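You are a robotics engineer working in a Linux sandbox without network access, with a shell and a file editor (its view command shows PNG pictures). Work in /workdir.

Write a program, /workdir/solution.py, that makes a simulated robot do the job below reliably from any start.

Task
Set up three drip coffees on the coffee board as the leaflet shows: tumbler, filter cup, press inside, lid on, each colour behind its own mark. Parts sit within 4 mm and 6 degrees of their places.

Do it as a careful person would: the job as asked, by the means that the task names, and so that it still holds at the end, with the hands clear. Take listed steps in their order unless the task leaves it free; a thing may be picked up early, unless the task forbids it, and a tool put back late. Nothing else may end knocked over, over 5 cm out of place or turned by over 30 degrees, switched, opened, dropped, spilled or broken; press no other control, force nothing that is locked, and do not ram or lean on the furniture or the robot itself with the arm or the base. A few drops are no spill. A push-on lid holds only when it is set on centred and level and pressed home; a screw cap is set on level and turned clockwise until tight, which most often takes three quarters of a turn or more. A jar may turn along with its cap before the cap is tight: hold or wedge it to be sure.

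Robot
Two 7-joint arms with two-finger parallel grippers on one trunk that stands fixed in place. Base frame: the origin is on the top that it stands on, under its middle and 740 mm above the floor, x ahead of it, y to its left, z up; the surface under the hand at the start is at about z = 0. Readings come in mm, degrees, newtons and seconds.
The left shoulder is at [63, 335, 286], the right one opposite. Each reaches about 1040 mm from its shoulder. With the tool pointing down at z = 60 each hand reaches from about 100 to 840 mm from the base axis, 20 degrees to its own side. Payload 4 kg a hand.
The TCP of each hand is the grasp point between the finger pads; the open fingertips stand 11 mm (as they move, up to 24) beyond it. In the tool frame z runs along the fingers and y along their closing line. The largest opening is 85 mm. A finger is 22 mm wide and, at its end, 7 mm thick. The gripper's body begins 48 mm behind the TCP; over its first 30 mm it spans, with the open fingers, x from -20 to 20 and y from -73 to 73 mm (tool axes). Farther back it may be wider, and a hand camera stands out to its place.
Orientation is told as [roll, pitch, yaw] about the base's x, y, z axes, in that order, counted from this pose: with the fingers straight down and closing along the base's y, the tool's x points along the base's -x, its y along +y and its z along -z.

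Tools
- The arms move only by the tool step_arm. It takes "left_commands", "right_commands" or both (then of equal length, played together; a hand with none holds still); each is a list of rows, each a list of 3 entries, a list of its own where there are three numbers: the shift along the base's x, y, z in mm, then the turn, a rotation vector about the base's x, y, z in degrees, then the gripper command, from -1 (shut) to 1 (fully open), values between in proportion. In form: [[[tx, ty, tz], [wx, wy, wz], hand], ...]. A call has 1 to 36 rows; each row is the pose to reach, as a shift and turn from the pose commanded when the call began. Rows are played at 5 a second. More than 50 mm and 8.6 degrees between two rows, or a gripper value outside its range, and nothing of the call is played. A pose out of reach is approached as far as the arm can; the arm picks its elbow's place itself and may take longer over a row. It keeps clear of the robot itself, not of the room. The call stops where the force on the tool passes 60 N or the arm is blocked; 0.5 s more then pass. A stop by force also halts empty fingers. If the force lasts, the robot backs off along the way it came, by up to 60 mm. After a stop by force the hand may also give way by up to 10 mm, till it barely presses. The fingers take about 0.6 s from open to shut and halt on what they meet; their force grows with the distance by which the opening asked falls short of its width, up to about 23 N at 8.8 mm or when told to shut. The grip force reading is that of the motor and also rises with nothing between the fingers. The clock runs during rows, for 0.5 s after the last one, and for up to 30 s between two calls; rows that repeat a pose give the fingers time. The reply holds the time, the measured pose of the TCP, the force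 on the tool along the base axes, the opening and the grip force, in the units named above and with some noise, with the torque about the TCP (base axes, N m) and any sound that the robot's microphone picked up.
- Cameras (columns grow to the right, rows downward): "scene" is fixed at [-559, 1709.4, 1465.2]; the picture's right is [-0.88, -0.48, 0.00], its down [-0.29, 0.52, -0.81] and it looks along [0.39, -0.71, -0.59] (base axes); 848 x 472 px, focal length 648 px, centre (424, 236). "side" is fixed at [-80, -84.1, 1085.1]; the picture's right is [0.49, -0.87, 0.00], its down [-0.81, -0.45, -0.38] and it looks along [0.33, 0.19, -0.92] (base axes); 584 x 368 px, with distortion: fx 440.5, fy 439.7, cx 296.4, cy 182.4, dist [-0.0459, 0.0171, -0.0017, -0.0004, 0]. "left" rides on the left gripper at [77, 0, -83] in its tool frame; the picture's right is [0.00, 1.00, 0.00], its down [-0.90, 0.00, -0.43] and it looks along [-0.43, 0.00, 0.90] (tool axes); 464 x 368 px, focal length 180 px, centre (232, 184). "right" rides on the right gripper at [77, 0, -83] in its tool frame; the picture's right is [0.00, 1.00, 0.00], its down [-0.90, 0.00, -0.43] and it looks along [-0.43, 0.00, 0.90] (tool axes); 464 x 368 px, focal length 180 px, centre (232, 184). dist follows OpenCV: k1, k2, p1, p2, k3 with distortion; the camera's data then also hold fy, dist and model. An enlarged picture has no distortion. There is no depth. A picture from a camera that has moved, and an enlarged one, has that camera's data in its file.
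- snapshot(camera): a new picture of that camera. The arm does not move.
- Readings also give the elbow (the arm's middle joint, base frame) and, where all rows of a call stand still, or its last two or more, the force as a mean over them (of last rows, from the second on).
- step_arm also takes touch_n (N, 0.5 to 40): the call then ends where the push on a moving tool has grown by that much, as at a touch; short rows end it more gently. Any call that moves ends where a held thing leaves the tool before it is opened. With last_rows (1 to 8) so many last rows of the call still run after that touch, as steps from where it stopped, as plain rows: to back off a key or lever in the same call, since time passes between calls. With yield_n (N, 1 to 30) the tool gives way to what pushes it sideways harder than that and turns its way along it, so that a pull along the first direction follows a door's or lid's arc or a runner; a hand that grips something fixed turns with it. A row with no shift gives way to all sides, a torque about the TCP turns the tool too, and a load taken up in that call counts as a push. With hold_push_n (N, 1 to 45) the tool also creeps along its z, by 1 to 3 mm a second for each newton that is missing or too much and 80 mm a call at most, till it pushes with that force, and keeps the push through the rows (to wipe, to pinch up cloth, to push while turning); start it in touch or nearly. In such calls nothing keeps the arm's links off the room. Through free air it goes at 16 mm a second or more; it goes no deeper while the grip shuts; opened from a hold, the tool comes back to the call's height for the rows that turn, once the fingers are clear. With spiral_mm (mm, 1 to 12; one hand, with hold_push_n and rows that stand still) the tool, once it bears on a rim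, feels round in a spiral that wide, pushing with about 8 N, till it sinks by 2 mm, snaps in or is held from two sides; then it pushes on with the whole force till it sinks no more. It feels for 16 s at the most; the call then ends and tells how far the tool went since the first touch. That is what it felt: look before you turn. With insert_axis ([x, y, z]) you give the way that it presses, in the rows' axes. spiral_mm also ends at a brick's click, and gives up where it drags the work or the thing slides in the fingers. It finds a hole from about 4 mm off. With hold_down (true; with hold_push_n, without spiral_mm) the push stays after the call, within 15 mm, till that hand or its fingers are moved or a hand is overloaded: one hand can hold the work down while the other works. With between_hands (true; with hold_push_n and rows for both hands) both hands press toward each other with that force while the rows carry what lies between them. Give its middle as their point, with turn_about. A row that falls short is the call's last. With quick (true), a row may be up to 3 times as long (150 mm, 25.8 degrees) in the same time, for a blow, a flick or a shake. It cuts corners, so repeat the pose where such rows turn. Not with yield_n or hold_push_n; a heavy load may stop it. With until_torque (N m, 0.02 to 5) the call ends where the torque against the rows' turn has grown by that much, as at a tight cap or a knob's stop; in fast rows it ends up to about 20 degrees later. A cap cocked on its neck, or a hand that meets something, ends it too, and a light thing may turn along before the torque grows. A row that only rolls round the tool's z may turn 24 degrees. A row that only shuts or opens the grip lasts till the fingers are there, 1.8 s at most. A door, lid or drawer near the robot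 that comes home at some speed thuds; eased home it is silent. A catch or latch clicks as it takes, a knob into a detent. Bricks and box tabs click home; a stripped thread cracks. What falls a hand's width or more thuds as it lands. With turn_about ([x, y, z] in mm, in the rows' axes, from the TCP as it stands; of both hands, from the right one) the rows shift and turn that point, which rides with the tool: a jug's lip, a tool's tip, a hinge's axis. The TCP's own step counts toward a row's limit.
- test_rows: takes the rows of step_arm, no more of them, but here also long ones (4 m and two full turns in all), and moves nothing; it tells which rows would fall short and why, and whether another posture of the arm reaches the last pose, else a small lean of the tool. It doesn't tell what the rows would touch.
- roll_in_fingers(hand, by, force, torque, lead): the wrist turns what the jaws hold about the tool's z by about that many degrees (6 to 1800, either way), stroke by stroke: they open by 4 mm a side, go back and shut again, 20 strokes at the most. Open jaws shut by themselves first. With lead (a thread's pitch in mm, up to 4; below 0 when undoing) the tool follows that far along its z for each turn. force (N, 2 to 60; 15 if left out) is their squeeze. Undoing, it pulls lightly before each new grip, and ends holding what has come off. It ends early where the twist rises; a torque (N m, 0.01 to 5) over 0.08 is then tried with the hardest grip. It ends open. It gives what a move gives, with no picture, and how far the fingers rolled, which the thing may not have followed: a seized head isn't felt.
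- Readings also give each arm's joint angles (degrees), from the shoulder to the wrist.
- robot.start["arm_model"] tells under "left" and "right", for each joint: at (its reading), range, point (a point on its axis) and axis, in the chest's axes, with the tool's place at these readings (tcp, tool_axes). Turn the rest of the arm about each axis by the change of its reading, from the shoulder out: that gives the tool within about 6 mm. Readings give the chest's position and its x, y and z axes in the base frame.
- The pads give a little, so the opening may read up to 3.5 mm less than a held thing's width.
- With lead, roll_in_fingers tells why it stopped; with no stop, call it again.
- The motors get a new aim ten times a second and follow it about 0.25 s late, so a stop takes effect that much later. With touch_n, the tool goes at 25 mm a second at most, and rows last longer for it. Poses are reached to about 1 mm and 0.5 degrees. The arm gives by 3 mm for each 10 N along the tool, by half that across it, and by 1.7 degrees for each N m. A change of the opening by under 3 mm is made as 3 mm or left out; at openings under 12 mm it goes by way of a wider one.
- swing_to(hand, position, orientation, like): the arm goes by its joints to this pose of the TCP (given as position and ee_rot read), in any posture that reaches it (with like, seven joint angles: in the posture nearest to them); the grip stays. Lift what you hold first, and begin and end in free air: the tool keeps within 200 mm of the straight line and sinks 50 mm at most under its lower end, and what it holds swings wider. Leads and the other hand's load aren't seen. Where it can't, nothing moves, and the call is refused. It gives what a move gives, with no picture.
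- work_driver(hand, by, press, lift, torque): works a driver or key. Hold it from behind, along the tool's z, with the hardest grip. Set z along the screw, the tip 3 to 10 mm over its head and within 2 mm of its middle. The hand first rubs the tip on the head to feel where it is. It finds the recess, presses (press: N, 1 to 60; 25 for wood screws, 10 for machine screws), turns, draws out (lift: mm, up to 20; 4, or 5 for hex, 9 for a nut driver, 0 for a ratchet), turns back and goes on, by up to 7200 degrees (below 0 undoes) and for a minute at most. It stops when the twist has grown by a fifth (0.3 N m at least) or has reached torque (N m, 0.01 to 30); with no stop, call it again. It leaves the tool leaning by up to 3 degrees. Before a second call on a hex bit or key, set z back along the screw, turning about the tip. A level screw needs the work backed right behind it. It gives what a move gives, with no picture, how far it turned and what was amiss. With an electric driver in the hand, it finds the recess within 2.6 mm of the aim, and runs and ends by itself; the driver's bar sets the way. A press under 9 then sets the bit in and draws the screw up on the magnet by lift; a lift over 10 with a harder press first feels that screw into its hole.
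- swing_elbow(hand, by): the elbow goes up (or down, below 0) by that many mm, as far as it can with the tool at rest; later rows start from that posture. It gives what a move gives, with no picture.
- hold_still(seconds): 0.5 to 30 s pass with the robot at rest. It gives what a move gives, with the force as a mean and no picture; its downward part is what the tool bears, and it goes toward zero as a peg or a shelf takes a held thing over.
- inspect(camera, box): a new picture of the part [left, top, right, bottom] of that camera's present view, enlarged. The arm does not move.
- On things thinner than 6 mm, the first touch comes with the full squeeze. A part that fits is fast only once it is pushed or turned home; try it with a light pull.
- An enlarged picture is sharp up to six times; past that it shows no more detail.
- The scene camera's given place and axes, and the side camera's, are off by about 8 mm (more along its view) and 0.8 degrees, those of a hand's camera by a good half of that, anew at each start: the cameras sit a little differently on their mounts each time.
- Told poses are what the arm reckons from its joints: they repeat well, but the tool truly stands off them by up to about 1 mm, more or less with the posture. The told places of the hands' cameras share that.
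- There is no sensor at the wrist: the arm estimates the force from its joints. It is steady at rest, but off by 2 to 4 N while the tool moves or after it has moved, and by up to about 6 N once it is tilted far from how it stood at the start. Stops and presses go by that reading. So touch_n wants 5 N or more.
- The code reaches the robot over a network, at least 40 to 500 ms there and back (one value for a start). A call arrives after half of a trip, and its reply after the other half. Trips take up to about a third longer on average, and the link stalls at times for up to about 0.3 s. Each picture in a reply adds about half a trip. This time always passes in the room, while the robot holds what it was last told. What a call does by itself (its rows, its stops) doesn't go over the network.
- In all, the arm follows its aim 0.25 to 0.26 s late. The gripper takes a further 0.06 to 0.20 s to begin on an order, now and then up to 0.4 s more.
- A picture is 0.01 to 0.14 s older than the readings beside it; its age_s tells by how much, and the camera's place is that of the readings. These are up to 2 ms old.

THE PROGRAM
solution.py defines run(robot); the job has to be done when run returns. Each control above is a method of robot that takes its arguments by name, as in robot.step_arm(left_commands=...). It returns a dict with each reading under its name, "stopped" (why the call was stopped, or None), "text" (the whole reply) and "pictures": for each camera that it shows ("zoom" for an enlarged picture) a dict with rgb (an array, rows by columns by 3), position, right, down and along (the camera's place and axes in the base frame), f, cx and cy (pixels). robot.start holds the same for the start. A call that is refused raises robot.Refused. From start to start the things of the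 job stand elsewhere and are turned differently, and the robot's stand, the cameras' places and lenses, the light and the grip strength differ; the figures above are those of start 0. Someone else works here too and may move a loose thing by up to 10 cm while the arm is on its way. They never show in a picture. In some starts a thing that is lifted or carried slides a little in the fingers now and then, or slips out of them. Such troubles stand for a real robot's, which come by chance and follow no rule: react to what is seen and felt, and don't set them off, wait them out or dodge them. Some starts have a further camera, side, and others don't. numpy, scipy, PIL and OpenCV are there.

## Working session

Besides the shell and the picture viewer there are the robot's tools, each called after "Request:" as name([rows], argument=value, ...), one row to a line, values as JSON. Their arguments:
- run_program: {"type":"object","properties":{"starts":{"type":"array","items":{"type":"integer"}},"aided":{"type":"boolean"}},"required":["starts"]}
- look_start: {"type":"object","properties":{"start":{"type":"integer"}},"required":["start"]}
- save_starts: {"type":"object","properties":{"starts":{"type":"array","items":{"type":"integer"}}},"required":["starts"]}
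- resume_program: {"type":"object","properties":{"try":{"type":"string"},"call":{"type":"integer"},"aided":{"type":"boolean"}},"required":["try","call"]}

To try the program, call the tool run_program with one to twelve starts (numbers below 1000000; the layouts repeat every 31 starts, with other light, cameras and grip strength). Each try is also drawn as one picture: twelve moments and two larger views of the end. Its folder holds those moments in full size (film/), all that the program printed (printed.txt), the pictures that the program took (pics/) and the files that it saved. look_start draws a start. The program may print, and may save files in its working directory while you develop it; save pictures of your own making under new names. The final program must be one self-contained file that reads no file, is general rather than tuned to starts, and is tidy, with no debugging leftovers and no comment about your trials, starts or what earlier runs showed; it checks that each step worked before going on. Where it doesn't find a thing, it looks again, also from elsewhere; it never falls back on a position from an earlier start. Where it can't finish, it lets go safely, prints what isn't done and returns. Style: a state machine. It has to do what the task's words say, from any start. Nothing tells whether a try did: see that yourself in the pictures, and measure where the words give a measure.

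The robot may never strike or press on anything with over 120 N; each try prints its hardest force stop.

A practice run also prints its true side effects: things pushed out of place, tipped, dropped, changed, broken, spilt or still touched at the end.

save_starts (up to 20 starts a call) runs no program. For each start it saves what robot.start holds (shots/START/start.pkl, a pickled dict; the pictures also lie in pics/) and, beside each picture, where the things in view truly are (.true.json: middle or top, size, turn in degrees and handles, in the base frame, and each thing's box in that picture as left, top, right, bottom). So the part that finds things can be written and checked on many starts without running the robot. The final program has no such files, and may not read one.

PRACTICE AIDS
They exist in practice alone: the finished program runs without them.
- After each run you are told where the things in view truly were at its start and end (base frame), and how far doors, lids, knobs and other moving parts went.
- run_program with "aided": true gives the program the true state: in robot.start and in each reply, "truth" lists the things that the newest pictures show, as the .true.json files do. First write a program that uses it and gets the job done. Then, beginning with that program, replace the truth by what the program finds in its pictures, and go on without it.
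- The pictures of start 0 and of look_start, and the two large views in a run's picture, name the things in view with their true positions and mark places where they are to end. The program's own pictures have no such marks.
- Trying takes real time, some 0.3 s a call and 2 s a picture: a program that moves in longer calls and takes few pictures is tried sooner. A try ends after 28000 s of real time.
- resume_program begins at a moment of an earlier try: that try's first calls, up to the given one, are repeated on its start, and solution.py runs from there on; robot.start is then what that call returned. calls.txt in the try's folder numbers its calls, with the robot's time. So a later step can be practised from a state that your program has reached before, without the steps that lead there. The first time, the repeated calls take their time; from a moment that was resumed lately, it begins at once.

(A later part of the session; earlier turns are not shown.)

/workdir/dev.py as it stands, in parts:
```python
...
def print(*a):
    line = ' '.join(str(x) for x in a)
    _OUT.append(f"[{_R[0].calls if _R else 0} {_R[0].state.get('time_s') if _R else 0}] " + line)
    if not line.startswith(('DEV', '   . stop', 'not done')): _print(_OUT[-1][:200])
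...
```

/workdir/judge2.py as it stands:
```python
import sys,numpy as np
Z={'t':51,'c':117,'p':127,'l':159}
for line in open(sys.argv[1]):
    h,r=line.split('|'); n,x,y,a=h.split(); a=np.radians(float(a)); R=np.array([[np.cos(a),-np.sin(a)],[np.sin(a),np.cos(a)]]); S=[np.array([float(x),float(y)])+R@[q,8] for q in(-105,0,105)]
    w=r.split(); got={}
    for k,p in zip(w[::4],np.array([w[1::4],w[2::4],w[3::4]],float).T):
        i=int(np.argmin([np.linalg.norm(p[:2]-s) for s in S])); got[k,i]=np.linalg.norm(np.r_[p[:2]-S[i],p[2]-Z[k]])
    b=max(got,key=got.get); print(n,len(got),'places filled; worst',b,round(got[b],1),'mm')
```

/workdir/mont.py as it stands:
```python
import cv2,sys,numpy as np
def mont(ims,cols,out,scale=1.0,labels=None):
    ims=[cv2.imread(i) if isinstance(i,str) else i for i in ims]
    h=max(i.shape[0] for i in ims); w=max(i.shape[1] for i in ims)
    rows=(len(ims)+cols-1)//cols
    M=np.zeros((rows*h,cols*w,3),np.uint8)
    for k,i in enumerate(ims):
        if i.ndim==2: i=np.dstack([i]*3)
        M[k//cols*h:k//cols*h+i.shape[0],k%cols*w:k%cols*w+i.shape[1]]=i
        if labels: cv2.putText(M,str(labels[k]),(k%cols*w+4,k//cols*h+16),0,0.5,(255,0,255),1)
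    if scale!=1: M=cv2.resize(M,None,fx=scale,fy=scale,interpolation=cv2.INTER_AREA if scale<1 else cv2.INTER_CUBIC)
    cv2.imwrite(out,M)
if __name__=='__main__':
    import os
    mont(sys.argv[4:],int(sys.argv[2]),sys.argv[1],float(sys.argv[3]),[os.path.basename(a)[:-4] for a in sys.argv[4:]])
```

View /workdir/v/a.png

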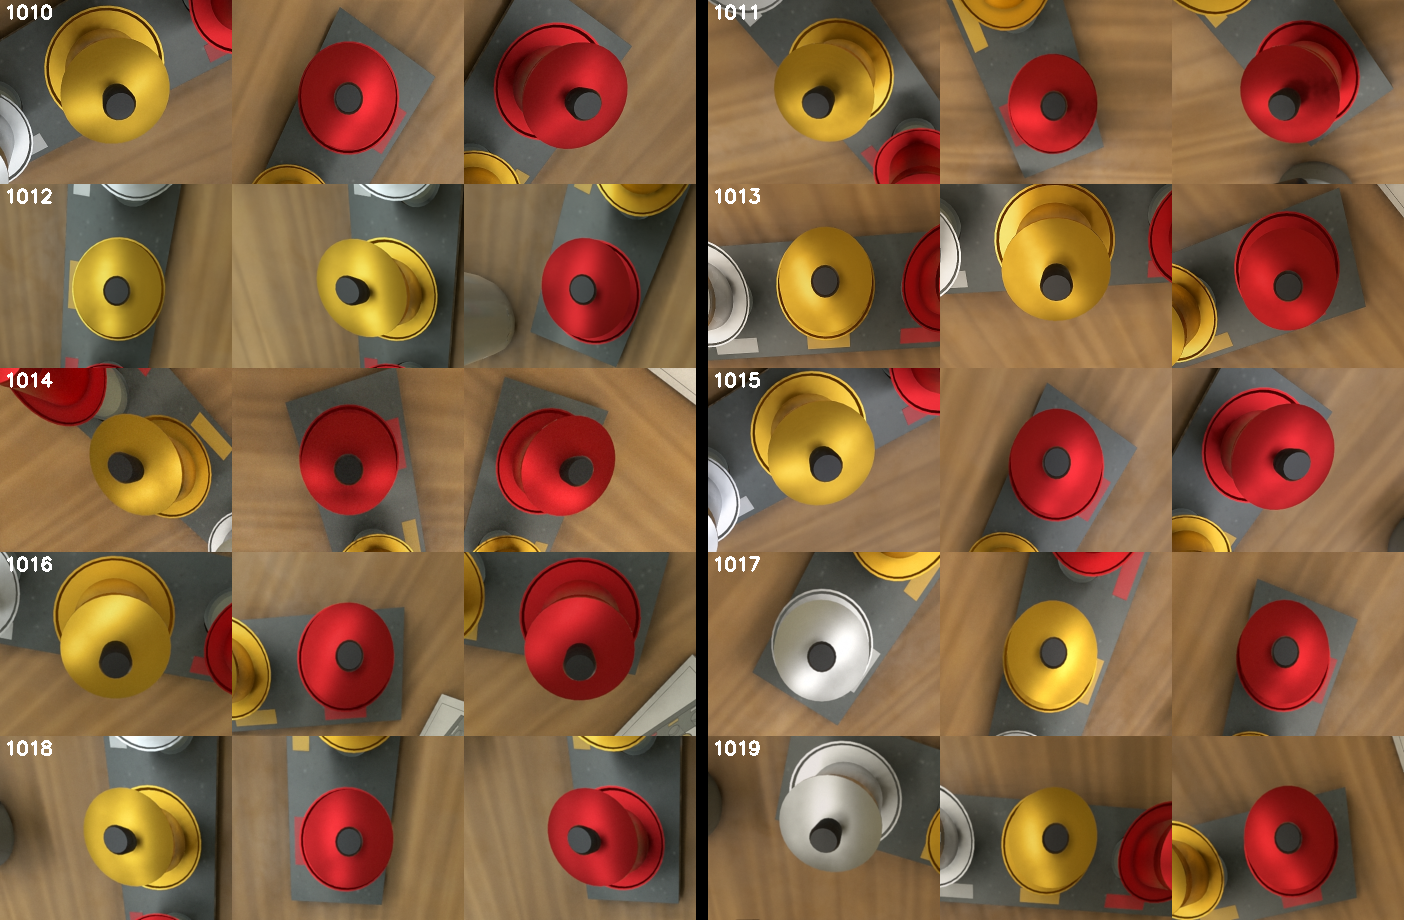

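Request:
run_program(starts=[1020,1021,1022,1023,1024,1025,1026,1027,1028,1029,1030], aided=false)

```text
start 1020: the program ran to its end; ended at 735 s after 400 calls; force stops 0; side effects: none; picture: runs/028_start1020/film.png
truly, at the start (base frame, mm): coffee board middle [241.0, 89.0, 11.0], turned 166.0 degrees; milk tumbler middle [435.0, 259.0, 39.0], turned -72.0 degrees; filter cup middle [413.0, -306.0, 33.0], turned -87.0 degrees; filter press middle [165.0, 254.0, 15.0], turned -96.0 degrees; filter lid middle [283.0, -429.0, 15.0], turned -52.0 degrees; milk tumbler middle [362.0, 360.0, 39.0], turned -88.0 degrees; filter cup middle [395.0, -463.0, 33.0], turned 166.0 degrees; filter press middle [264.0, 292.0, 15.0], turned 85.0 degrees; filter lid middle [343.0, -78.0, 15.0], turned -79.0 degrees; milk tumbler middle [485.0, 411.0, 39.0], turned -69.0 degrees; filter cup middle [245.0, -68.0, 33.0], turned -80.0 degrees; filter press middle [223.0, 477.0, 15.0], turned 4.0 degrees; filter lid middle [202.0, -261.0, 15.0], turned -83.0 degrees; leaflet middle [591.0, -20.0, 133.0], turned -86.0 degrees
truly, at the end (base frame, mm): coffee board middle [241.0, 89.0, 11.0], turned 166.0 degrees; milk tumbler middle [137.0, 105.0, 51.0], turned -117.0 degrees; filter cup middle [340.0, 56.0, 117.0], turned -23.0 degrees; filter press middle [340.0, 57.0, 127.0], turned -126.0 degrees; filter lid middle [340.0, 56.0, 159.0], turned 53.0 degrees; milk tumbler middle [239.0, 81.0, 51.0], turned 136.0 degrees; filter cup middle [239.0, 80.0, 117.0], turned -133.0 degrees; filter press middle [138.0, 106.0, 127.0], turned 25.0 degrees; filter lid middle [239.0, 82.0, 159.0], turned -64.0 degrees; milk tumbler middle [341.0,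 55.0, 51.0], turned -144.0 degrees; filter cup middle [137.0, 106.0, 117.0], turned -49.0 degrees; filter press middle [239.0, 80.0, 127.0], turned -126.0 degrees; filter lid middle [137.0, 106.0, 159.0], turned -53.0 degrees
the tumbler is not where it was
three drip coffees are set up

start 1021: the program ran to its end; ended at 751 s after 420 calls; force stops 0; side effects: none; picture: runs/028_start1021/film.png
truly, at the start (base frame, mm): coffee board middle [282.0, 48.0, 11.0], turned 64.0 degrees; milk tumbler middle [351.0, 283.0, 39.0], turned -89.0 degrees; filter cup middle [372.0, -321.0, 33.0], turned -89.0 degrees; filter press middle [261.0, 273.0, 15.0], turned -97.0 degrees; filter lid middle [236.0, -393.0, 15.0], turned -55.0 degrees; milk tumbler middle [384.0, 375.0, 39.0], turned -95.0 degrees; filter cup middle [506.0, -422.0, 33.0], turned -99.0 degrees; filter press middle [227.0, 383.0, 15.0], turned -100.0 degrees; filter lid middle [208.0, -197.0, 15.0], turned 130.0 degrees; milk tumbler middle [472.0, 421.0, 39.0], turned -128.0 degrees; filter cup middle [426.0, -214.0, 33.0], turned 173.0 degrees; filter press middle [333.0, 485.0, 15.0], turned -53.0 degrees; filter lid middle [313.0, -225.0, 15.0], turned -71.0 degrees; leaflet middle [547.0, 91.0, 133.0], turned -89.0 degrees
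truly, at the end (base frame, mm): coffee board middle [282.0, 48.0, 11.0], turned 64.0 degrees; milk tumbler middle [229.0, -43.0, 51.0], turned -149.0 degrees; filter cup middle [229.0, -43.0, 117.0], turned -29.0 degrees; filter press middle [229.0, -42.0, 127.0], turned -142.0 degrees; filter lid middle [228.0, -42.0, 159.0], turned 36.0 degrees; milk tumbler middle [275.0, 51.0, 51.0], turned 175.0 degrees; filter cup middle [275.0, 52.0, 117.0], turned -83.0 degrees; filter press middle [276.0, 51.0, 127.0], turned -131.0 degrees; filter lid middle [275.0, 52.0, 159.0], turned 129.0 degrees; milk tumbler middle [322.0, 146.0, 51.0], turned 142.0 degrees; filter cup middle [322.0, 147.0, 117.0], turned -142.0 degrees; filter press middle [322.0, 147.0, 127.0], turned -128.0 degrees; filter lid middle [322.0, 147.0, 159.0], turned -71.0 degrees
three drip coffees are set up

start 1022: the program ran to its end; ended at 657 s after 385 calls; force stops 0; side effects: none; picture: runs/028_start1022/film.png
truly, at the start (base frame, mm): coffee board middle [198.0, 0.0, 11.0], turned -68.0 degrees; milk tumbler middle [382.0, 152.0, 39.0], turned -89.0 degrees; filter cup middle [403.0, -359.0, 33.0], turned -78.0 degrees; filter press middle [218.0, 232.0, 15.0], turned -88.0 degrees; filter lid middle [170.0, -409.0, 15.0], turned -120.0 degrees; milk tumbler middle [407.0, 313.0, 39.0], turned -97.0 degrees; filter cup middle [416.0, -513.0, 33.0], turned -79.0 degrees; filter press middle [176.0, 326.0, 15.0], turned -121.0 degrees; filter lid middle [179.0, -268.0, 15.0], turned -95.0 degrees; milk tumbler middle [436.0, 417.0, 39.0], turned -164.0 degrees; filter cup middle [391.0, -138.0, 33.0], turned 179.0 degrees; filter press middle [232.0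, 433.0, 15.0], turned 128.0 degrees; filter lid middle [321.0, -254.0, 15.0], turned -106.0 degrees; leaflet middle [580.0, -48.0, 133.0], turned -95.0 degrees
truly, at the end (base frame, mm): coffee board middle [198.0, 0.0, 11.0], turned -68.0 degrees; milk tumbler middle [245.0, -94.0, 51.0], turned -120.0 degrees; filter cup middle [166.0, 101.0, 117.0], turned -2.0 degrees; filter press middle [247.0, -94.0, 127.0], turned -118.0 degrees; filter lid middle [166.0, 101.0, 159.0], turned -15.0 degrees; milk tumbler middle [206.0, 3.0, 51.0], turned -172.0 degrees; filter cup middle [207.0, 3.0, 117.0], turned -6.0 degrees; filter press middle [206.0, 3.0, 127.0], turned -138.0 degrees; filter lid middle [208.0, 4.0, 159.0], turned -65.0 degrees; milk tumbler middle [166.0, 101.0, 51.0], turned 106.0 degrees; filter cup middle [247.0, -94.0, 117.0], turned 179.0 degrees; filter press middle [166.0, 101.0, 127.0], turned 9.0 degrees; filter lid middle [247.0, -93.0, 159.0], turned -61.0 degrees
three drip coffees are set up

start 1023: the program ran to its end; ended at 697 s after 396 calls; force stops 0; side effects: none; picture: runs/028_start1023/film.png
truly, at the start (base frame, mm): coffee board middle [310.0, 128.0, 11.0], turned 26.0 degrees; milk tumbler middle [367.0, 338.0, 39.0], turned -62.0 degrees; filter cup middle [488.0, -89.0, 33.0], turned -57.0 degrees; filter press middle [216.0, 350.0, 15.0], turned 29.0 degrees; filter lid middle [150.0, -241.0, 15.0], turned -82.0 degrees; milk tumbler middle [419.0, 462.0, 39.0], turned -80.0 degrees; filter cup middle [374.0, -356.0, 33.0], turned -68.0 degrees; filter press middle [196.0, 437.0, 15.0], turned -59.0 degrees; filter lid middle [132.0, -98.0, 15.0], turned -89.0 degrees; milk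 tumbler middle [392.0, 544.0, 39.0], turned -88.0 degrees; filter cup middle [373.0, -75.0, 33.0], turned -93.0 degrees; filter press middle [309.0, 473.0, 15.0], turned -84.0 degrees; filter lid middle [353.0, -215.0, 15.0], turned -81.0 degrees; leaflet middle [616.0, 219.0, 133.0], turned -85.0 degrees
truly, at the end (base frame, mm): coffee board middle [310.0, 128.0, 11.0], turned 26.0 degrees; milk tumbler middle [212.0, 88.0, 51.0], turned -123.0 degrees; filter cup middle [212.0, 88.0, 117.0], turned -11.0 degrees; filter press middle [212.0, 87.0, 127.0], turned 15.0 degrees; filter lid middle [213.0, 88.0, 159.0], turned -97.0 degrees; milk tumbler middle [307.0, 135.0, 51.0], turned -140.0 degrees; filter cup middle [307.0, 136.0, 117.0], turned 22.0 degrees; filter press middle [401.0, 181.0, 127.0], turned -149.0 degrees; filter lid middle [307.0, 136.0, 159.0], turned -119.0 degrees; milk tumbler middle [400.0, 181.0, 51.0], turned -148.0 degrees; filter cup middle [400.0, 182.0, 117.0], turned -77.0 degrees; filter press middle [307.0, 136.0, 127.0], turned -159.0 degrees; filter lid middle [400.0, 182.0, 159.0], turned -37.0 degrees
three drip coffees are set up

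start 1024: the program ran to its end; ended at 647 s after 408 calls; force stops 0; side effects: none; picture: runs/028_start1024/film.png
truly, at the start (base frame, mm): coffee board middle [261.0, 3.0, 11.0], turned -17.0 degrees; milk tumbler middle [354.0, 206.0, 39.0], turned 70.0 degrees; filter cup middle [506.0, -185.0, 33.0], turned -52.0 degrees; filter press middle [244.0, 269.0, 15.0], turned -105.0 degrees; filter lid middle [168.0, -272.0, 15.0], turned -96.0 degrees; milk tumbler middle [411.0, 338.0, 39.0], turned -71.0 degrees; filter cup middle [240.0, -483.0, 33.0], turned -94.0 degrees; filter press middle [274.0, 363.0, 15.0], turned -80.0 degrees; filter lid middle [222.0, -167.0, 15.0], turned 108.0 degrees; milk tumbler middle [451.0, 466.0, 39.0], turned -99.0 degrees; filter cup middle [375.0, -196.0, 33.0], turned -82.0 degrees; filter press middle [268.0, 464.0, 15.0], turned -87.0 degrees; filter lid middle [352.0, -335.0, 15.0], turned -106.0 degrees; leaflet middle [587.0, 117.0, 133.0], turned -86.0 degrees
truly, at the end (base frame, mm): coffee board middle [261.0, 3.0, 11.0], turned -17.0 degrees; milk tumbler middle [163.0, 41.0, 51.0], turned 56.0 degrees; filter cup middle [163.0, 42.0, 117.0], turned -8.0 degrees; filter press middle [365.0, -19.0, 127.0], turned -150.0 degrees; filter lid middle [164.0, 44.0, 159.0], turned -66.0 degrees; milk tumbler middle [364.0, -20.0, 51.0], turned -131.0 degrees; filter cup middle [264.0, 11.0, 117.0], turned -13.0 degrees; filter press middle [265.0, 12.0, 127.0], turned -155.0 degrees; filter lid middle [265.0, 12.0, 159.0], turned 108.0 degrees; milk tumbler middle [263.0, 11.0, 51.0], turned 171.0 degrees; filter cup middle [365.0, -19.0, 117.0], turned -67.0 degrees; filter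 press middle [164.0, 42.0, 127.0], turned 153.0 degrees; filter lid middle [364.0, -19.0, 159.0], turned -46.0 degrees
take: the gold cup is not between the fingers
the gold cup is not where it was
three drip coffees are set up

start 1025: the program ran to its end; ended at 679 s after 405 calls; force stops 0; side effects: none; picture: runs/028_start1025/film.png
truly, at the start (base frame, mm): coffee board middle [227.0, 50.0, 11.0], turned -128.0 degrees; milk tumbler middle [383.0, 266.0, 39.0], turned -177.0 degrees; filter cup middle [462.0, -304.0, 33.0], turned -103.0 degrees; filter press middle [199.0, 312.0, 15.0], turned -100.0 degrees; filter lid middle [171.0, -262.0, 15.0], turned -86.0 degrees; milk tumbler middle [471.0, 291.0, 39.0], turned -115.0 degrees; filter cup middle [435.0, -464.0, 33.0], turned -87.0 degrees; filter press middle [284.0, 314.0, 15.0], turned -114.0 degrees; filter lid middle [141.0, -174.0, 15.0], turned -113.0 degrees; milk tumbler middle [404.0, 480.0, 39.0], turned -115.0 degrees; filter cup middle [403.0, -192.0, 33.0], turned -99.0 degrees; filter press middle [141.0, 437.0, 15.0], turned -120.0 degrees; filter lid middle [304.0, -314.0, 15.0], turned -95.0 degrees; leaflet middle [631.0, 42.0, 133.0], turned -91.0 degrees
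truly, at the end (base frame, mm): coffee board middle [227.0, 50.0, 11.0], turned -128.0 degrees; milk tumbler middle [168.0, -38.0, 51.0], turned 137.0 degrees; filter cup middle [297.0, 128.0, 117.0], turned -44.0 degrees; filter press middle [168.0, -37.0, 127.0], turned -115.0 degrees; filter lid middle [297.0, 128.0, 159.0], turned -116.0 degrees; milk tumbler middle [233.0, 44.0, 51.0], turned 170.0 degrees; filter cup middle [232.0, 44.0, 117.0], turned 47.0 degrees; filter press middle [232.0, 42.0, 127.0], turned -160.0 degrees; filter lid middle [232.0, 43.0, 159.0], turned -113.0 degrees; milk tumbler middle [297.0, 127.0, 51.0], turned 124.0 degrees; filter cup middle [168.0, -38.0, 117.0], turned -55.0 degrees; filter press middle [296.0, 128.0, 127.0], turned 105.0 degrees; filter lid middle [168.0, -37.0, 159.0], turned -4.0 degrees
three drip coffees are set up

start 1026: the program ran to its end; ended at 707 s after 407 calls; force stops 0; side effects: none; picture: runs/028_start1026/film.png
truly, at the start (base frame, mm): coffee board middle [257.0, -9.0, 11.0], turned -10.0 degrees; milk tumbler middle [259.0, 177.0, 39.0], turned -80.0 degrees; filter cup middle [440.0, -317.0, 33.0], turned -76.0 degrees; filter press middle [147.0, 257.0, 15.0], turned -109.0 degrees; filter lid middle [155.0, -265.0, 15.0], turned -116.0 degrees; milk tumbler middle [391.0, 310.0, 39.0], turned -98.0 degrees; filter cup middle [363.0, -467.0, 33.0], turned -90.0 degrees; filter press middle [186.0, 399.0, 15.0], turned -63.0 degrees; filter lid middle [230.0, -153.0, 15.0], turned -121.0 degrees; milk tumbler middle [411.0, 449.0, 39.0], turned -114.0 degrees; filter cup middle [366.0, -176.0, 33.0], turned 6.0 degrees; filter press middle [234.0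, 312.0, 15.0], turned -57.0 degrees; filter lid middle [328.0, -290.0, 15.0], turned -126.0 degrees; leaflet middle [597.0, 57.0, 133.0], turned -100.0 degrees
truly, at the end (base frame, mm): coffee board middle [257.0, -9.0, 11.0], turned -10.0 degrees; milk tumbler middle [363.0, -19.0, 51.0], turned -80.0 degrees; filter cup middle [157.0, 17.0, 117.0], turned 0.0 degrees; filter press middle [363.0, -19.0, 127.0], turned -153.0 degrees; filter lid middle [157.0, 17.0, 159.0], turned -101.0 degrees; milk tumbler middle [156.0, 17.0, 51.0], turned 123.0 degrees; filter cup middle [260.0, -1.0, 117.0], turned -19.0 degrees; filter press middle [156.0, 17.0, 127.0], turned 150.0 degrees; filter lid middle [259.0, 0.0, 159.0], turned -136.0 degrees; milk tumbler middle [260.0, -1.0, 51.0], turned 171.0 degrees; filter cup middle [363.0, -19.0, 117.0], turned 21.0 degrees; filter press middle [259.0, -1.0, 127.0], turned -72.0 degrees; filter lid middle [363.0, -19.0, 159.0], turned -84.0 degrees
three drip coffees are set up

start 1027: the program ran to its end; ended at 728 s after 404 calls; force stops 0; side effects: none; picture: runs/028_start1027/film.png
truly, at the start (base frame, mm): coffee board middle [176.0, 33.0, 11.0], turned -88.0 degrees; milk tumbler middle [350.0, 254.0, 39.0], turned -118.0 degrees; filter cup middle [418.0, -310.0, 33.0], turned -94.0 degrees; filter press middle [242.0, 256.0, 15.0], turned -105.0 degrees; filter lid middle [262.0, -419.0, 15.0], turned -103.0 degrees; milk tumbler middle [342.0, 356.0, 39.0], turned -59.0 degrees; filter cup middle [384.0, -411.0, 33.0], turned 179.0 degrees; filter press middle [209.0, 334.0, 15.0], turned 91.0 degrees; filter lid middle [89.0, -202.0, 15.0], turned -111.0 degrees;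 milk tumbler middle [348.0, 463.0, 39.0], turned -58.0 degrees; filter cup middle [322.0, -97.0, 33.0], turned -93.0 degrees; filter press middle [190.0, 492.0, 15.0], turned -105.0 degrees; filter lid middle [304.0, -226.0, 15.0], turned -61.0 degrees; leaflet middle [536.0, 72.0, 133.0], turned -100.0 degrees
truly, at the end (base frame, mm): coffee board middle [176.0, 33.0, 11.0], turned -88.0 degrees; milk tumbler middle [188.0, -72.0, 51.0], turned -163.0 degrees; filter cup middle [181.0, 139.0, 117.0], turned -34.0 degrees; filter press middle [188.0, -71.0, 127.0], turned -134.0 degrees; filter lid middle [181.0, 139.0, 159.0], turned 45.0 degrees; milk tumbler middle [184.0, 33.0, 51.0], turned -150.0 degrees; filter cup middle [185.0, 34.0, 117.0], turned -135.0 degrees; filter press middle [185.0, 33.0, 127.0], turned 77.0 degrees; filter lid middle [185.0, 34.0, 159.0], turned 175.0 degrees; milk tumbler middle [182.0, 138.0, 51.0], turned -163.0 degrees; filter cup middle [188.0, -71.0, 117.0], turned -92.0 degrees; filter press middle [181.0, 139.0, 127.0], turned 109.0 degrees; filter lid middle [188.0, -70.0, 159.0], turned -1.0 degrees
three drip coffees are set up

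start 1028: the program ran to its end; ended at 916 s after 513 calls; force stops 0; side effects: none; picture: runs/028_start1028/film.png
truly, at the start (base frame, mm): coffee board middle [223.0, 164.0, 11.0], turned 168.0 degrees; milk tumbler middle [454.0, 341.0, 39.0], turned -73.0 degrees; filter cup middle [386.0, -224.0, 33.0], turned -84.0 degrees; filter press middle [303.0, 357.0, 15.0], turned -74.0 degrees; filter lid middle [140.0, -199.0, 15.0], turned -105.0 degrees; milk tumbler middle [477.0, 446.0, 39.0], turned -81.0 degrees; filter cup middle [420.0, -344.0, 33.0], turned -96.0 degrees; filter press middle [245.0, 447.0, 15.0], turned -27.0 degrees; filter lid middle [153.0, -78.0, 15.0], turned -15.0 degrees; milk tumbler middle [358.0, 576.0, 39.0], turned -54.0 degrees; filter cup middle [431.0, -25.0, 33.0], turned -68.0 degrees; filter press middle [195.0, 571.0, 15.0], turned -105.0 degrees; filter lid middle [271.0, -86.0, 15.0], turned -81.0 degrees; leaflet middle [600.0, 63.0, 133.0], turned -91.0 degrees
truly, at the end (base frame, mm): coffee board middle [223.0, 164.0, 11.0], turned 168.0 degrees; milk tumbler middle [118.0, 178.0, 51.0], turned 121.0 degrees; filter cup middle [324.0, 134.0, 117.0], turned -39.0 degrees; filter press middle [118.0, 176.0, 127.0], turned -153.0 degrees; filter lid middle [325.0, 134.0, 159.0], turned 176.0 degrees; milk tumbler middle [222.0, 156.0, 51.0], turned -156.0 degrees; filter cup middle [222.0, 157.0, 117.0], turned 9.0 degrees; filter press middle [324.0, 134.0, 127.0], turned -132.0 degrees; filter lid middle [222.0, 158.0, 159.0], turned -45.0 degrees; milk tumbler middle [324.0, 133.0, 51.0], turned -160.0 degrees; filter cup middle [118.0, 177.0, 117.0], turned -67.0 degrees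; filter lid middle [118.0, 178.0, 159.0], turned -21.0 degrees
the press does not sit well
carry: the silver lid left the fingers
the silver lid is not where it was
three drip coffees are set up

start 1029: the program ran to its end; ended at 768 s after 442 calls; force stops 0; side effects: none; picture: runs/028_start1029/film.png
truly, at the start (base frame, mm): coffee board middle [233.0, -23.0, 11.0], turned -140.0 degrees; milk tumbler middle [364.0, 212.0, 39.0], turned -126.0 degrees; filter cup middle [408.0, -370.0, 33.0], turned -75.0 degrees; filter press middle [199.0, 186.0, 15.0], turned -96.0 degrees; filter lid middle [170.0, -453.0, 15.0], turned -75.0 degrees; milk tumbler middle [374.0, 314.0, 39.0], turned -93.0 degrees; filter cup middle [410.0, -512.0, 33.0], turned -91.0 degrees; filter press middle [227.0, 296.0, 15.0], turned -104.0 degrees; filter lid middle [180.0, -239.0, 15.0], turned -98.0 degrees; milk tumbler middle [499.0, 324.0, 39.0], turned 1.0 degrees; filter cup middle [359.0, -262.0, 33.0], turned -94.0 degrees; filter press middle [213.0, 448.0, 15.0], turned -67.0 degrees; filter lid middle [189.0, -359.0, 15.0], turned -124.0 degrees; leaflet middle [580.0, -23.0, 133.0], turned -90.0 degrees
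truly, at the end (base frame, mm): coffee board middle [233.0, -23.0, 11.0], turned -140.0 degrees; milk tumbler middle [158.0, -96.0, 51.0], turned 174.0 degrees; filter cup middle [319.0, 39.0, 117.0], turned -30.0 degrees; filter press middle [157.0, -95.0, 127.0], turned -111.0 degrees; filter lid middle [318.0, 40.0, 159.0], turned 60.0 degrees; milk tumbler middle [238.0, -29.0, 51.0], turned 162.0 degrees; filter cup middle [238.0, -28.0, 117.0], turned 44.0 degrees; filter press middle [238.0, -27.0, 127.0], turned -119.0 degrees; filter lid middle [239.0, -28.0, 159.0], turned -96.0 degrees; milk tumbler middle [318.0, 38.0, 51.0], turned -90.0 degrees; filter cup middle [158.0, -96.0, 117.0], turned -61.0 degrees; filter press middle [320.0, 39.0, 127.0], turned 157.0 degrees; filter lid middle [157.0, -95.0, 159.0], turned 2.0 degrees
take: the tumbler left the fingers
the tumbler is not where it was
three drip coffees are set up

start 1030: the program ran to its end; ended at 747 s after 380 calls; force stops 0; side effects: none; picture: runs/028_start1030/film.png
truly, at the start (base frame, mm): coffee board middle [275.0, 27.0, 11.0], turned -152.0 degrees; milk tumbler middle [345.0, 208.0, 39.0], turned -87.0 degrees; filter cup middle [422.0, -324.0, 33.0], turned -84.0 degrees; filter press middle [171.0, 204.0, 15.0], turned -75.0 degrees; filter lid middle [186.0, -384.0, 15.0], turned -103.0 degrees; milk tumbler middle [353.0, 346.0, 39.0], turned -101.0 degrees; filter cup middle [407.0, -454.0, 33.0], turned -81.0 degrees; filter press middle [262.0, 279.0, 15.0], turned -94.0 degrees; filter lid middle [233.0, -169.0, 15.0], turned -79.0 degrees; milk tumbler middle [408.0, 482.0, 39.0], turned -88.0 degrees; filter cup middle [380.0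, -168.0, 33.0], turned -95.0 degrees; filter press middle [334.0, 433.0, 15.0], turned -82.0 degrees; filter lid middle [332.0, -315.0, 15.0], turned -91.0 degrees; leaflet middle [623.0, 66.0, 133.0], turned -89.0 degrees
truly, at the end (base frame, mm): coffee board middle [275.0, 27.0, 11.0], turned -152.0 degrees; milk tumbler middle [186.0, -29.0, 51.0], turned -132.0 degrees; filter cup middle [371.0, 69.0, 117.0], turned -24.0 degrees; filter press middle [370.0, 68.0, 127.0], turned -104.0 degrees; filter lid middle [372.0, 69.0, 159.0], turned 29.0 degrees; milk tumbler middle [279.0, 19.0, 51.0], turned 154.0 degrees; filter cup middle [279.0, 20.0, 117.0], turned 21.0 degrees; filter press middle [184.0, -30.0, 127.0], turned -139.0 degrees; filter lid middle [279.0, 20.0, 159.0], turned -79.0 degrees; milk tumbler middle [372.0, 68.0, 51.0], turned 137.0 degrees; filter cup middle [185.0, -30.0, 117.0], turned -50.0 degrees; filter press middle [278.0, 19.0, 127.0], turned -172.0 degrees; filter lid middle [185.0, -30.0, 159.0], turned -16.0 degrees
three drip coffees are set up
```

```bash
cd /workdir && python - <<'EOF'
import glob,cv2,json,numpy as np
from mont import mont
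r='runs/028_start1028'
z=sorted(glob.glob(r+'/pics/*.png'),key=lambda f:int(f.split('/')[-1].split('_')[0]))
print(len(z),[f.split('/')[-1][:-4] for f in z[-75:]])
ims=[]
for f in z[-70:]:
    im=cv2.resize(cv2.imread(f),(139,110),interpolation=cv2.INTER_AREA); cv2.putText(im,f.split('/')[-1].split('_')[0],(2,12),0,.45,(255,255,255),1); ims.append(im)
cv2.imwrite('v/a.png',np.vstack([np.hstack(ims[i:i+10]) for i in range(0,70,10)]))
EOF
cat runs/028_start1028/printed.txt
```

```text
132 ['264_zoom', '269_zoom', '273_zoom', '275_zoom', '283_zoom', '285_zoom', '291_zoom', '300_zoom', '302_zoom', '309_zoom', '311_zoom', '316_zoom', '318_zoom', '320_zoom', '323_zoom', '328_zoom', '332_zoom', '336_zoom', '338_zoom', '344_zoom', '346_zoom', '351_zoom', '353_zoom', '355_zoom', '357_zoom', '362_zoom', '364_zoom', '369_zoom', '371_zoom', '376_zoom', '378_zoom', '380_zoom', '383_zoom', '387_zoom', '389_zoom', '396_zoom', '398_zoom', '404_zoom', '406_zoom', '408_zoom', '410_zoom', '417_zoom', '419_zoom', '426_zoom', '428_zoom', '433_zoom', '437_zoom', '439_zoom', '446_zoom', '448_zoom', '453_zoom', '458_zoom', '460_zoom', '472_zoom', '473_zoom', '481_zoom', '485_zoom', '488_zoom', '493_left', '497_left', '498_zoom', '502_zoom', '505_zoom', '508_zoom', '512_zoom', '531_zoom', '534_zoom', '536_zoom', '542_zoom', '544_zoom', '549_zoom', '550_zoom', '551_zoom', '558_zoom', '562_zoom']
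the press does not sit well
carry: the silver lid left the fingers
the silver lid is not where it was
three drip coffees are set up
```

View /workdir/v/a.png

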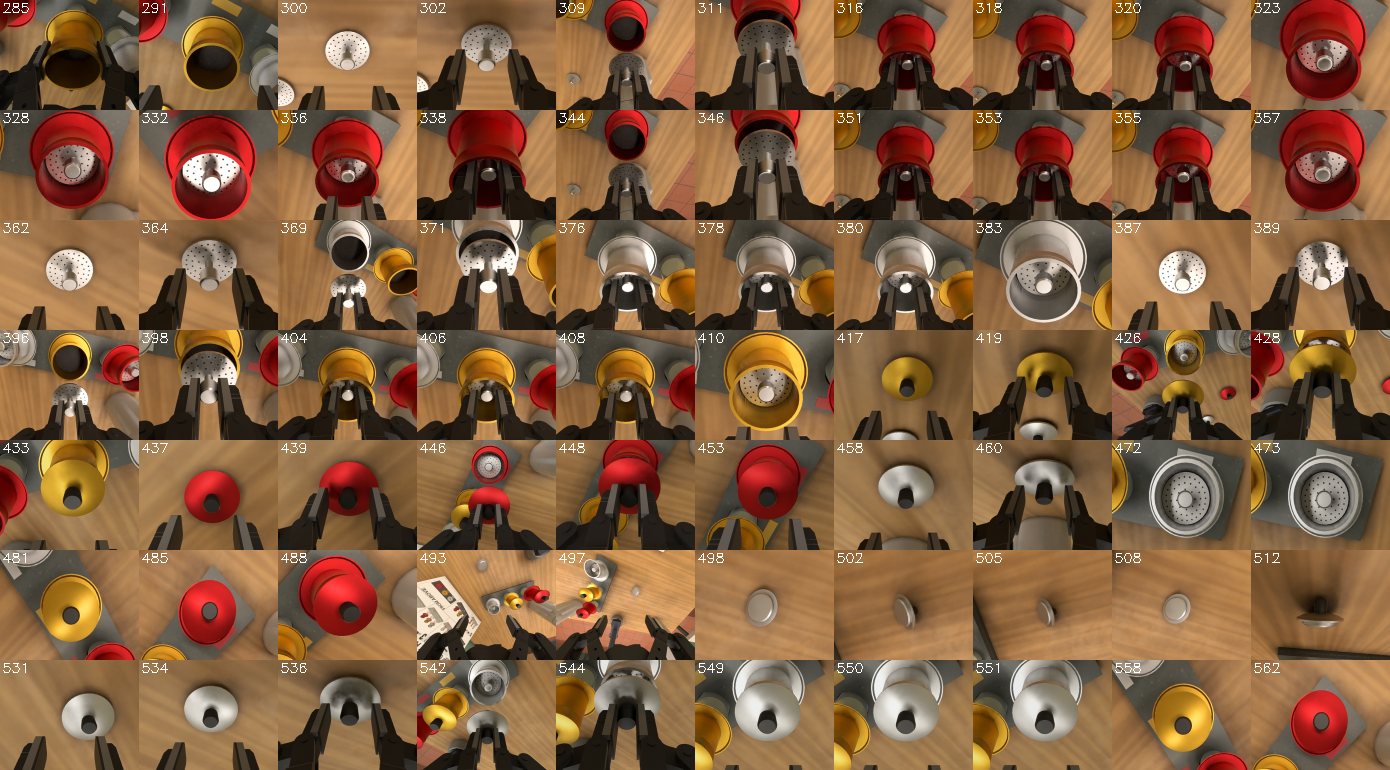

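```bash
cd /workdir && cat > /tmp/end28.txt <<'EOF'
1020 241 89 166 | t 137 105 51 c 340 56 117 p 340 57 127 l 340 56 159 t 239 81 51 c 239 80 117 p 138 106 127 l 239 82 159 t 341 55 51 c 137 106 117 p 239 80 127 l 137 106 159
1021 282 48 64 | t 229 -43 51 c 229 -43 117 p 229 -42 127 l 228 -42 159 t 275 51 51 c 275 52 117 p 276 51 127 l 275 52 159 t 322 146 51 c 322 147 117 p 322 147 127 l 322 147 159
1022 198 0 -68 | t 245 -94 51 c 166 101 117 p 247 -94 127 l 166 101 159 t 206 3 51 c 207 3 117 p 206 3 127 l 208 4 159 t 166 101 51 c 247 -94 117 p 166 101 127 l 247 -93 159
1023 310 128 26 | t 212 88 51 c 212 88 117 p 212 87 127 l 213 88 159 t 307 135 51 c 307 136 117 p 401 181 127 l 307 136 159 t 400 181 51 c 400 182 117 p 307 136 127 l 400 182 159
1024 261 3 -17 | t 163 41 51 c 163 42 117 p 365 -19 127 l 164 44 159 t 364 -20 51 c 264 11 117 p 265 12 127 l 265 12 159 t 263 11 51 c 365 -19 117 p 164 42 127 l 364 -19 159
1025 227 50 -128 | t 168 -38 51 c 297 128 117 p 168 -37 127 l 297 128 159 t 233 44 51 c 232 44 117 p 232 42 127 l 232 43 159 t 297 127 51 c 168 -38 117 p 296 128 127 l 168 -37 159
1026 257 -9 -10 | t 363 -19 51 c 157 17 117 p 363 -19 127 l 157 17 159 t 156 17 51 c 260 -1 117 p 156 17 127 l 259 0 159 t 260 -1 51 c 363 -19 117 p 259 -1 127 l 363 -19 159
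1027 176 33 -88 | t 188 -72 51 c 181 139 117 p 188 -71 127 l 181 139 159 t 184 33 51 c 185 34 117 p 185 33 127 l 185 34 159 t 182 138 51 c 188 -71 117 p 181 139 127 l 188 -70 159
1028 223 164 168 | t 118 178 51 c 324 134 117 p 118 176 127 l 325 134 159 t 222 156 51 c 222 157 117 p 324 134 127 l 222 158 159 t 324 133 51 c 118 177 117 l 118 178 159
1029 233 -23 -140 | t 158 -96 51 c 319 39 117 p 157 -95 127 l 318 40 159 t 238 -29 51 c 238 -28 117 p 238 -27 127 l 239 -28 159 t 318 38 51 c 158 -96 117 p 320 39 127 l 157 -95 159
1030 275 27 -152 | t 186 -29 51 c 371 69 117 p 370 68 127 l 372 69 159 t 279 19 51 c 279 20 117 p 184 -30 127 l 279 20 159 t 372 68 51 c 185 -30 117 p 278 19 127 l 185 -30 159
EOF
python judge2.py /tmp/end28.txt; cmp solution.py final_v2.py
```

```text
1020 12 places filled; worst ('t', 2) 1.6 mm
1021 12 places filled; worst ('c', 2) 1.6 mm
1022 12 places filled; worst ('l', 1) 2.8 mm
1023 12 places filled; worst ('p', 0) 2.2 mm
1024 12 places filled; worst ('l', 0) 2.9 mm
1025 12 places filled; worst ('p', 1) 3.3 mm
1026 12 places filled; worst ('c', 0) 2.0 mm
1027 12 places filled; worst ('l', 2) 1.7 mm
1028 11 places filled; worst ('p', 2) 2.1 mm
1029 12 places filled; worst ('p', 1) 2.1 mm
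1030 12 places filled; worst ('p', 2) 2.1 mm
```

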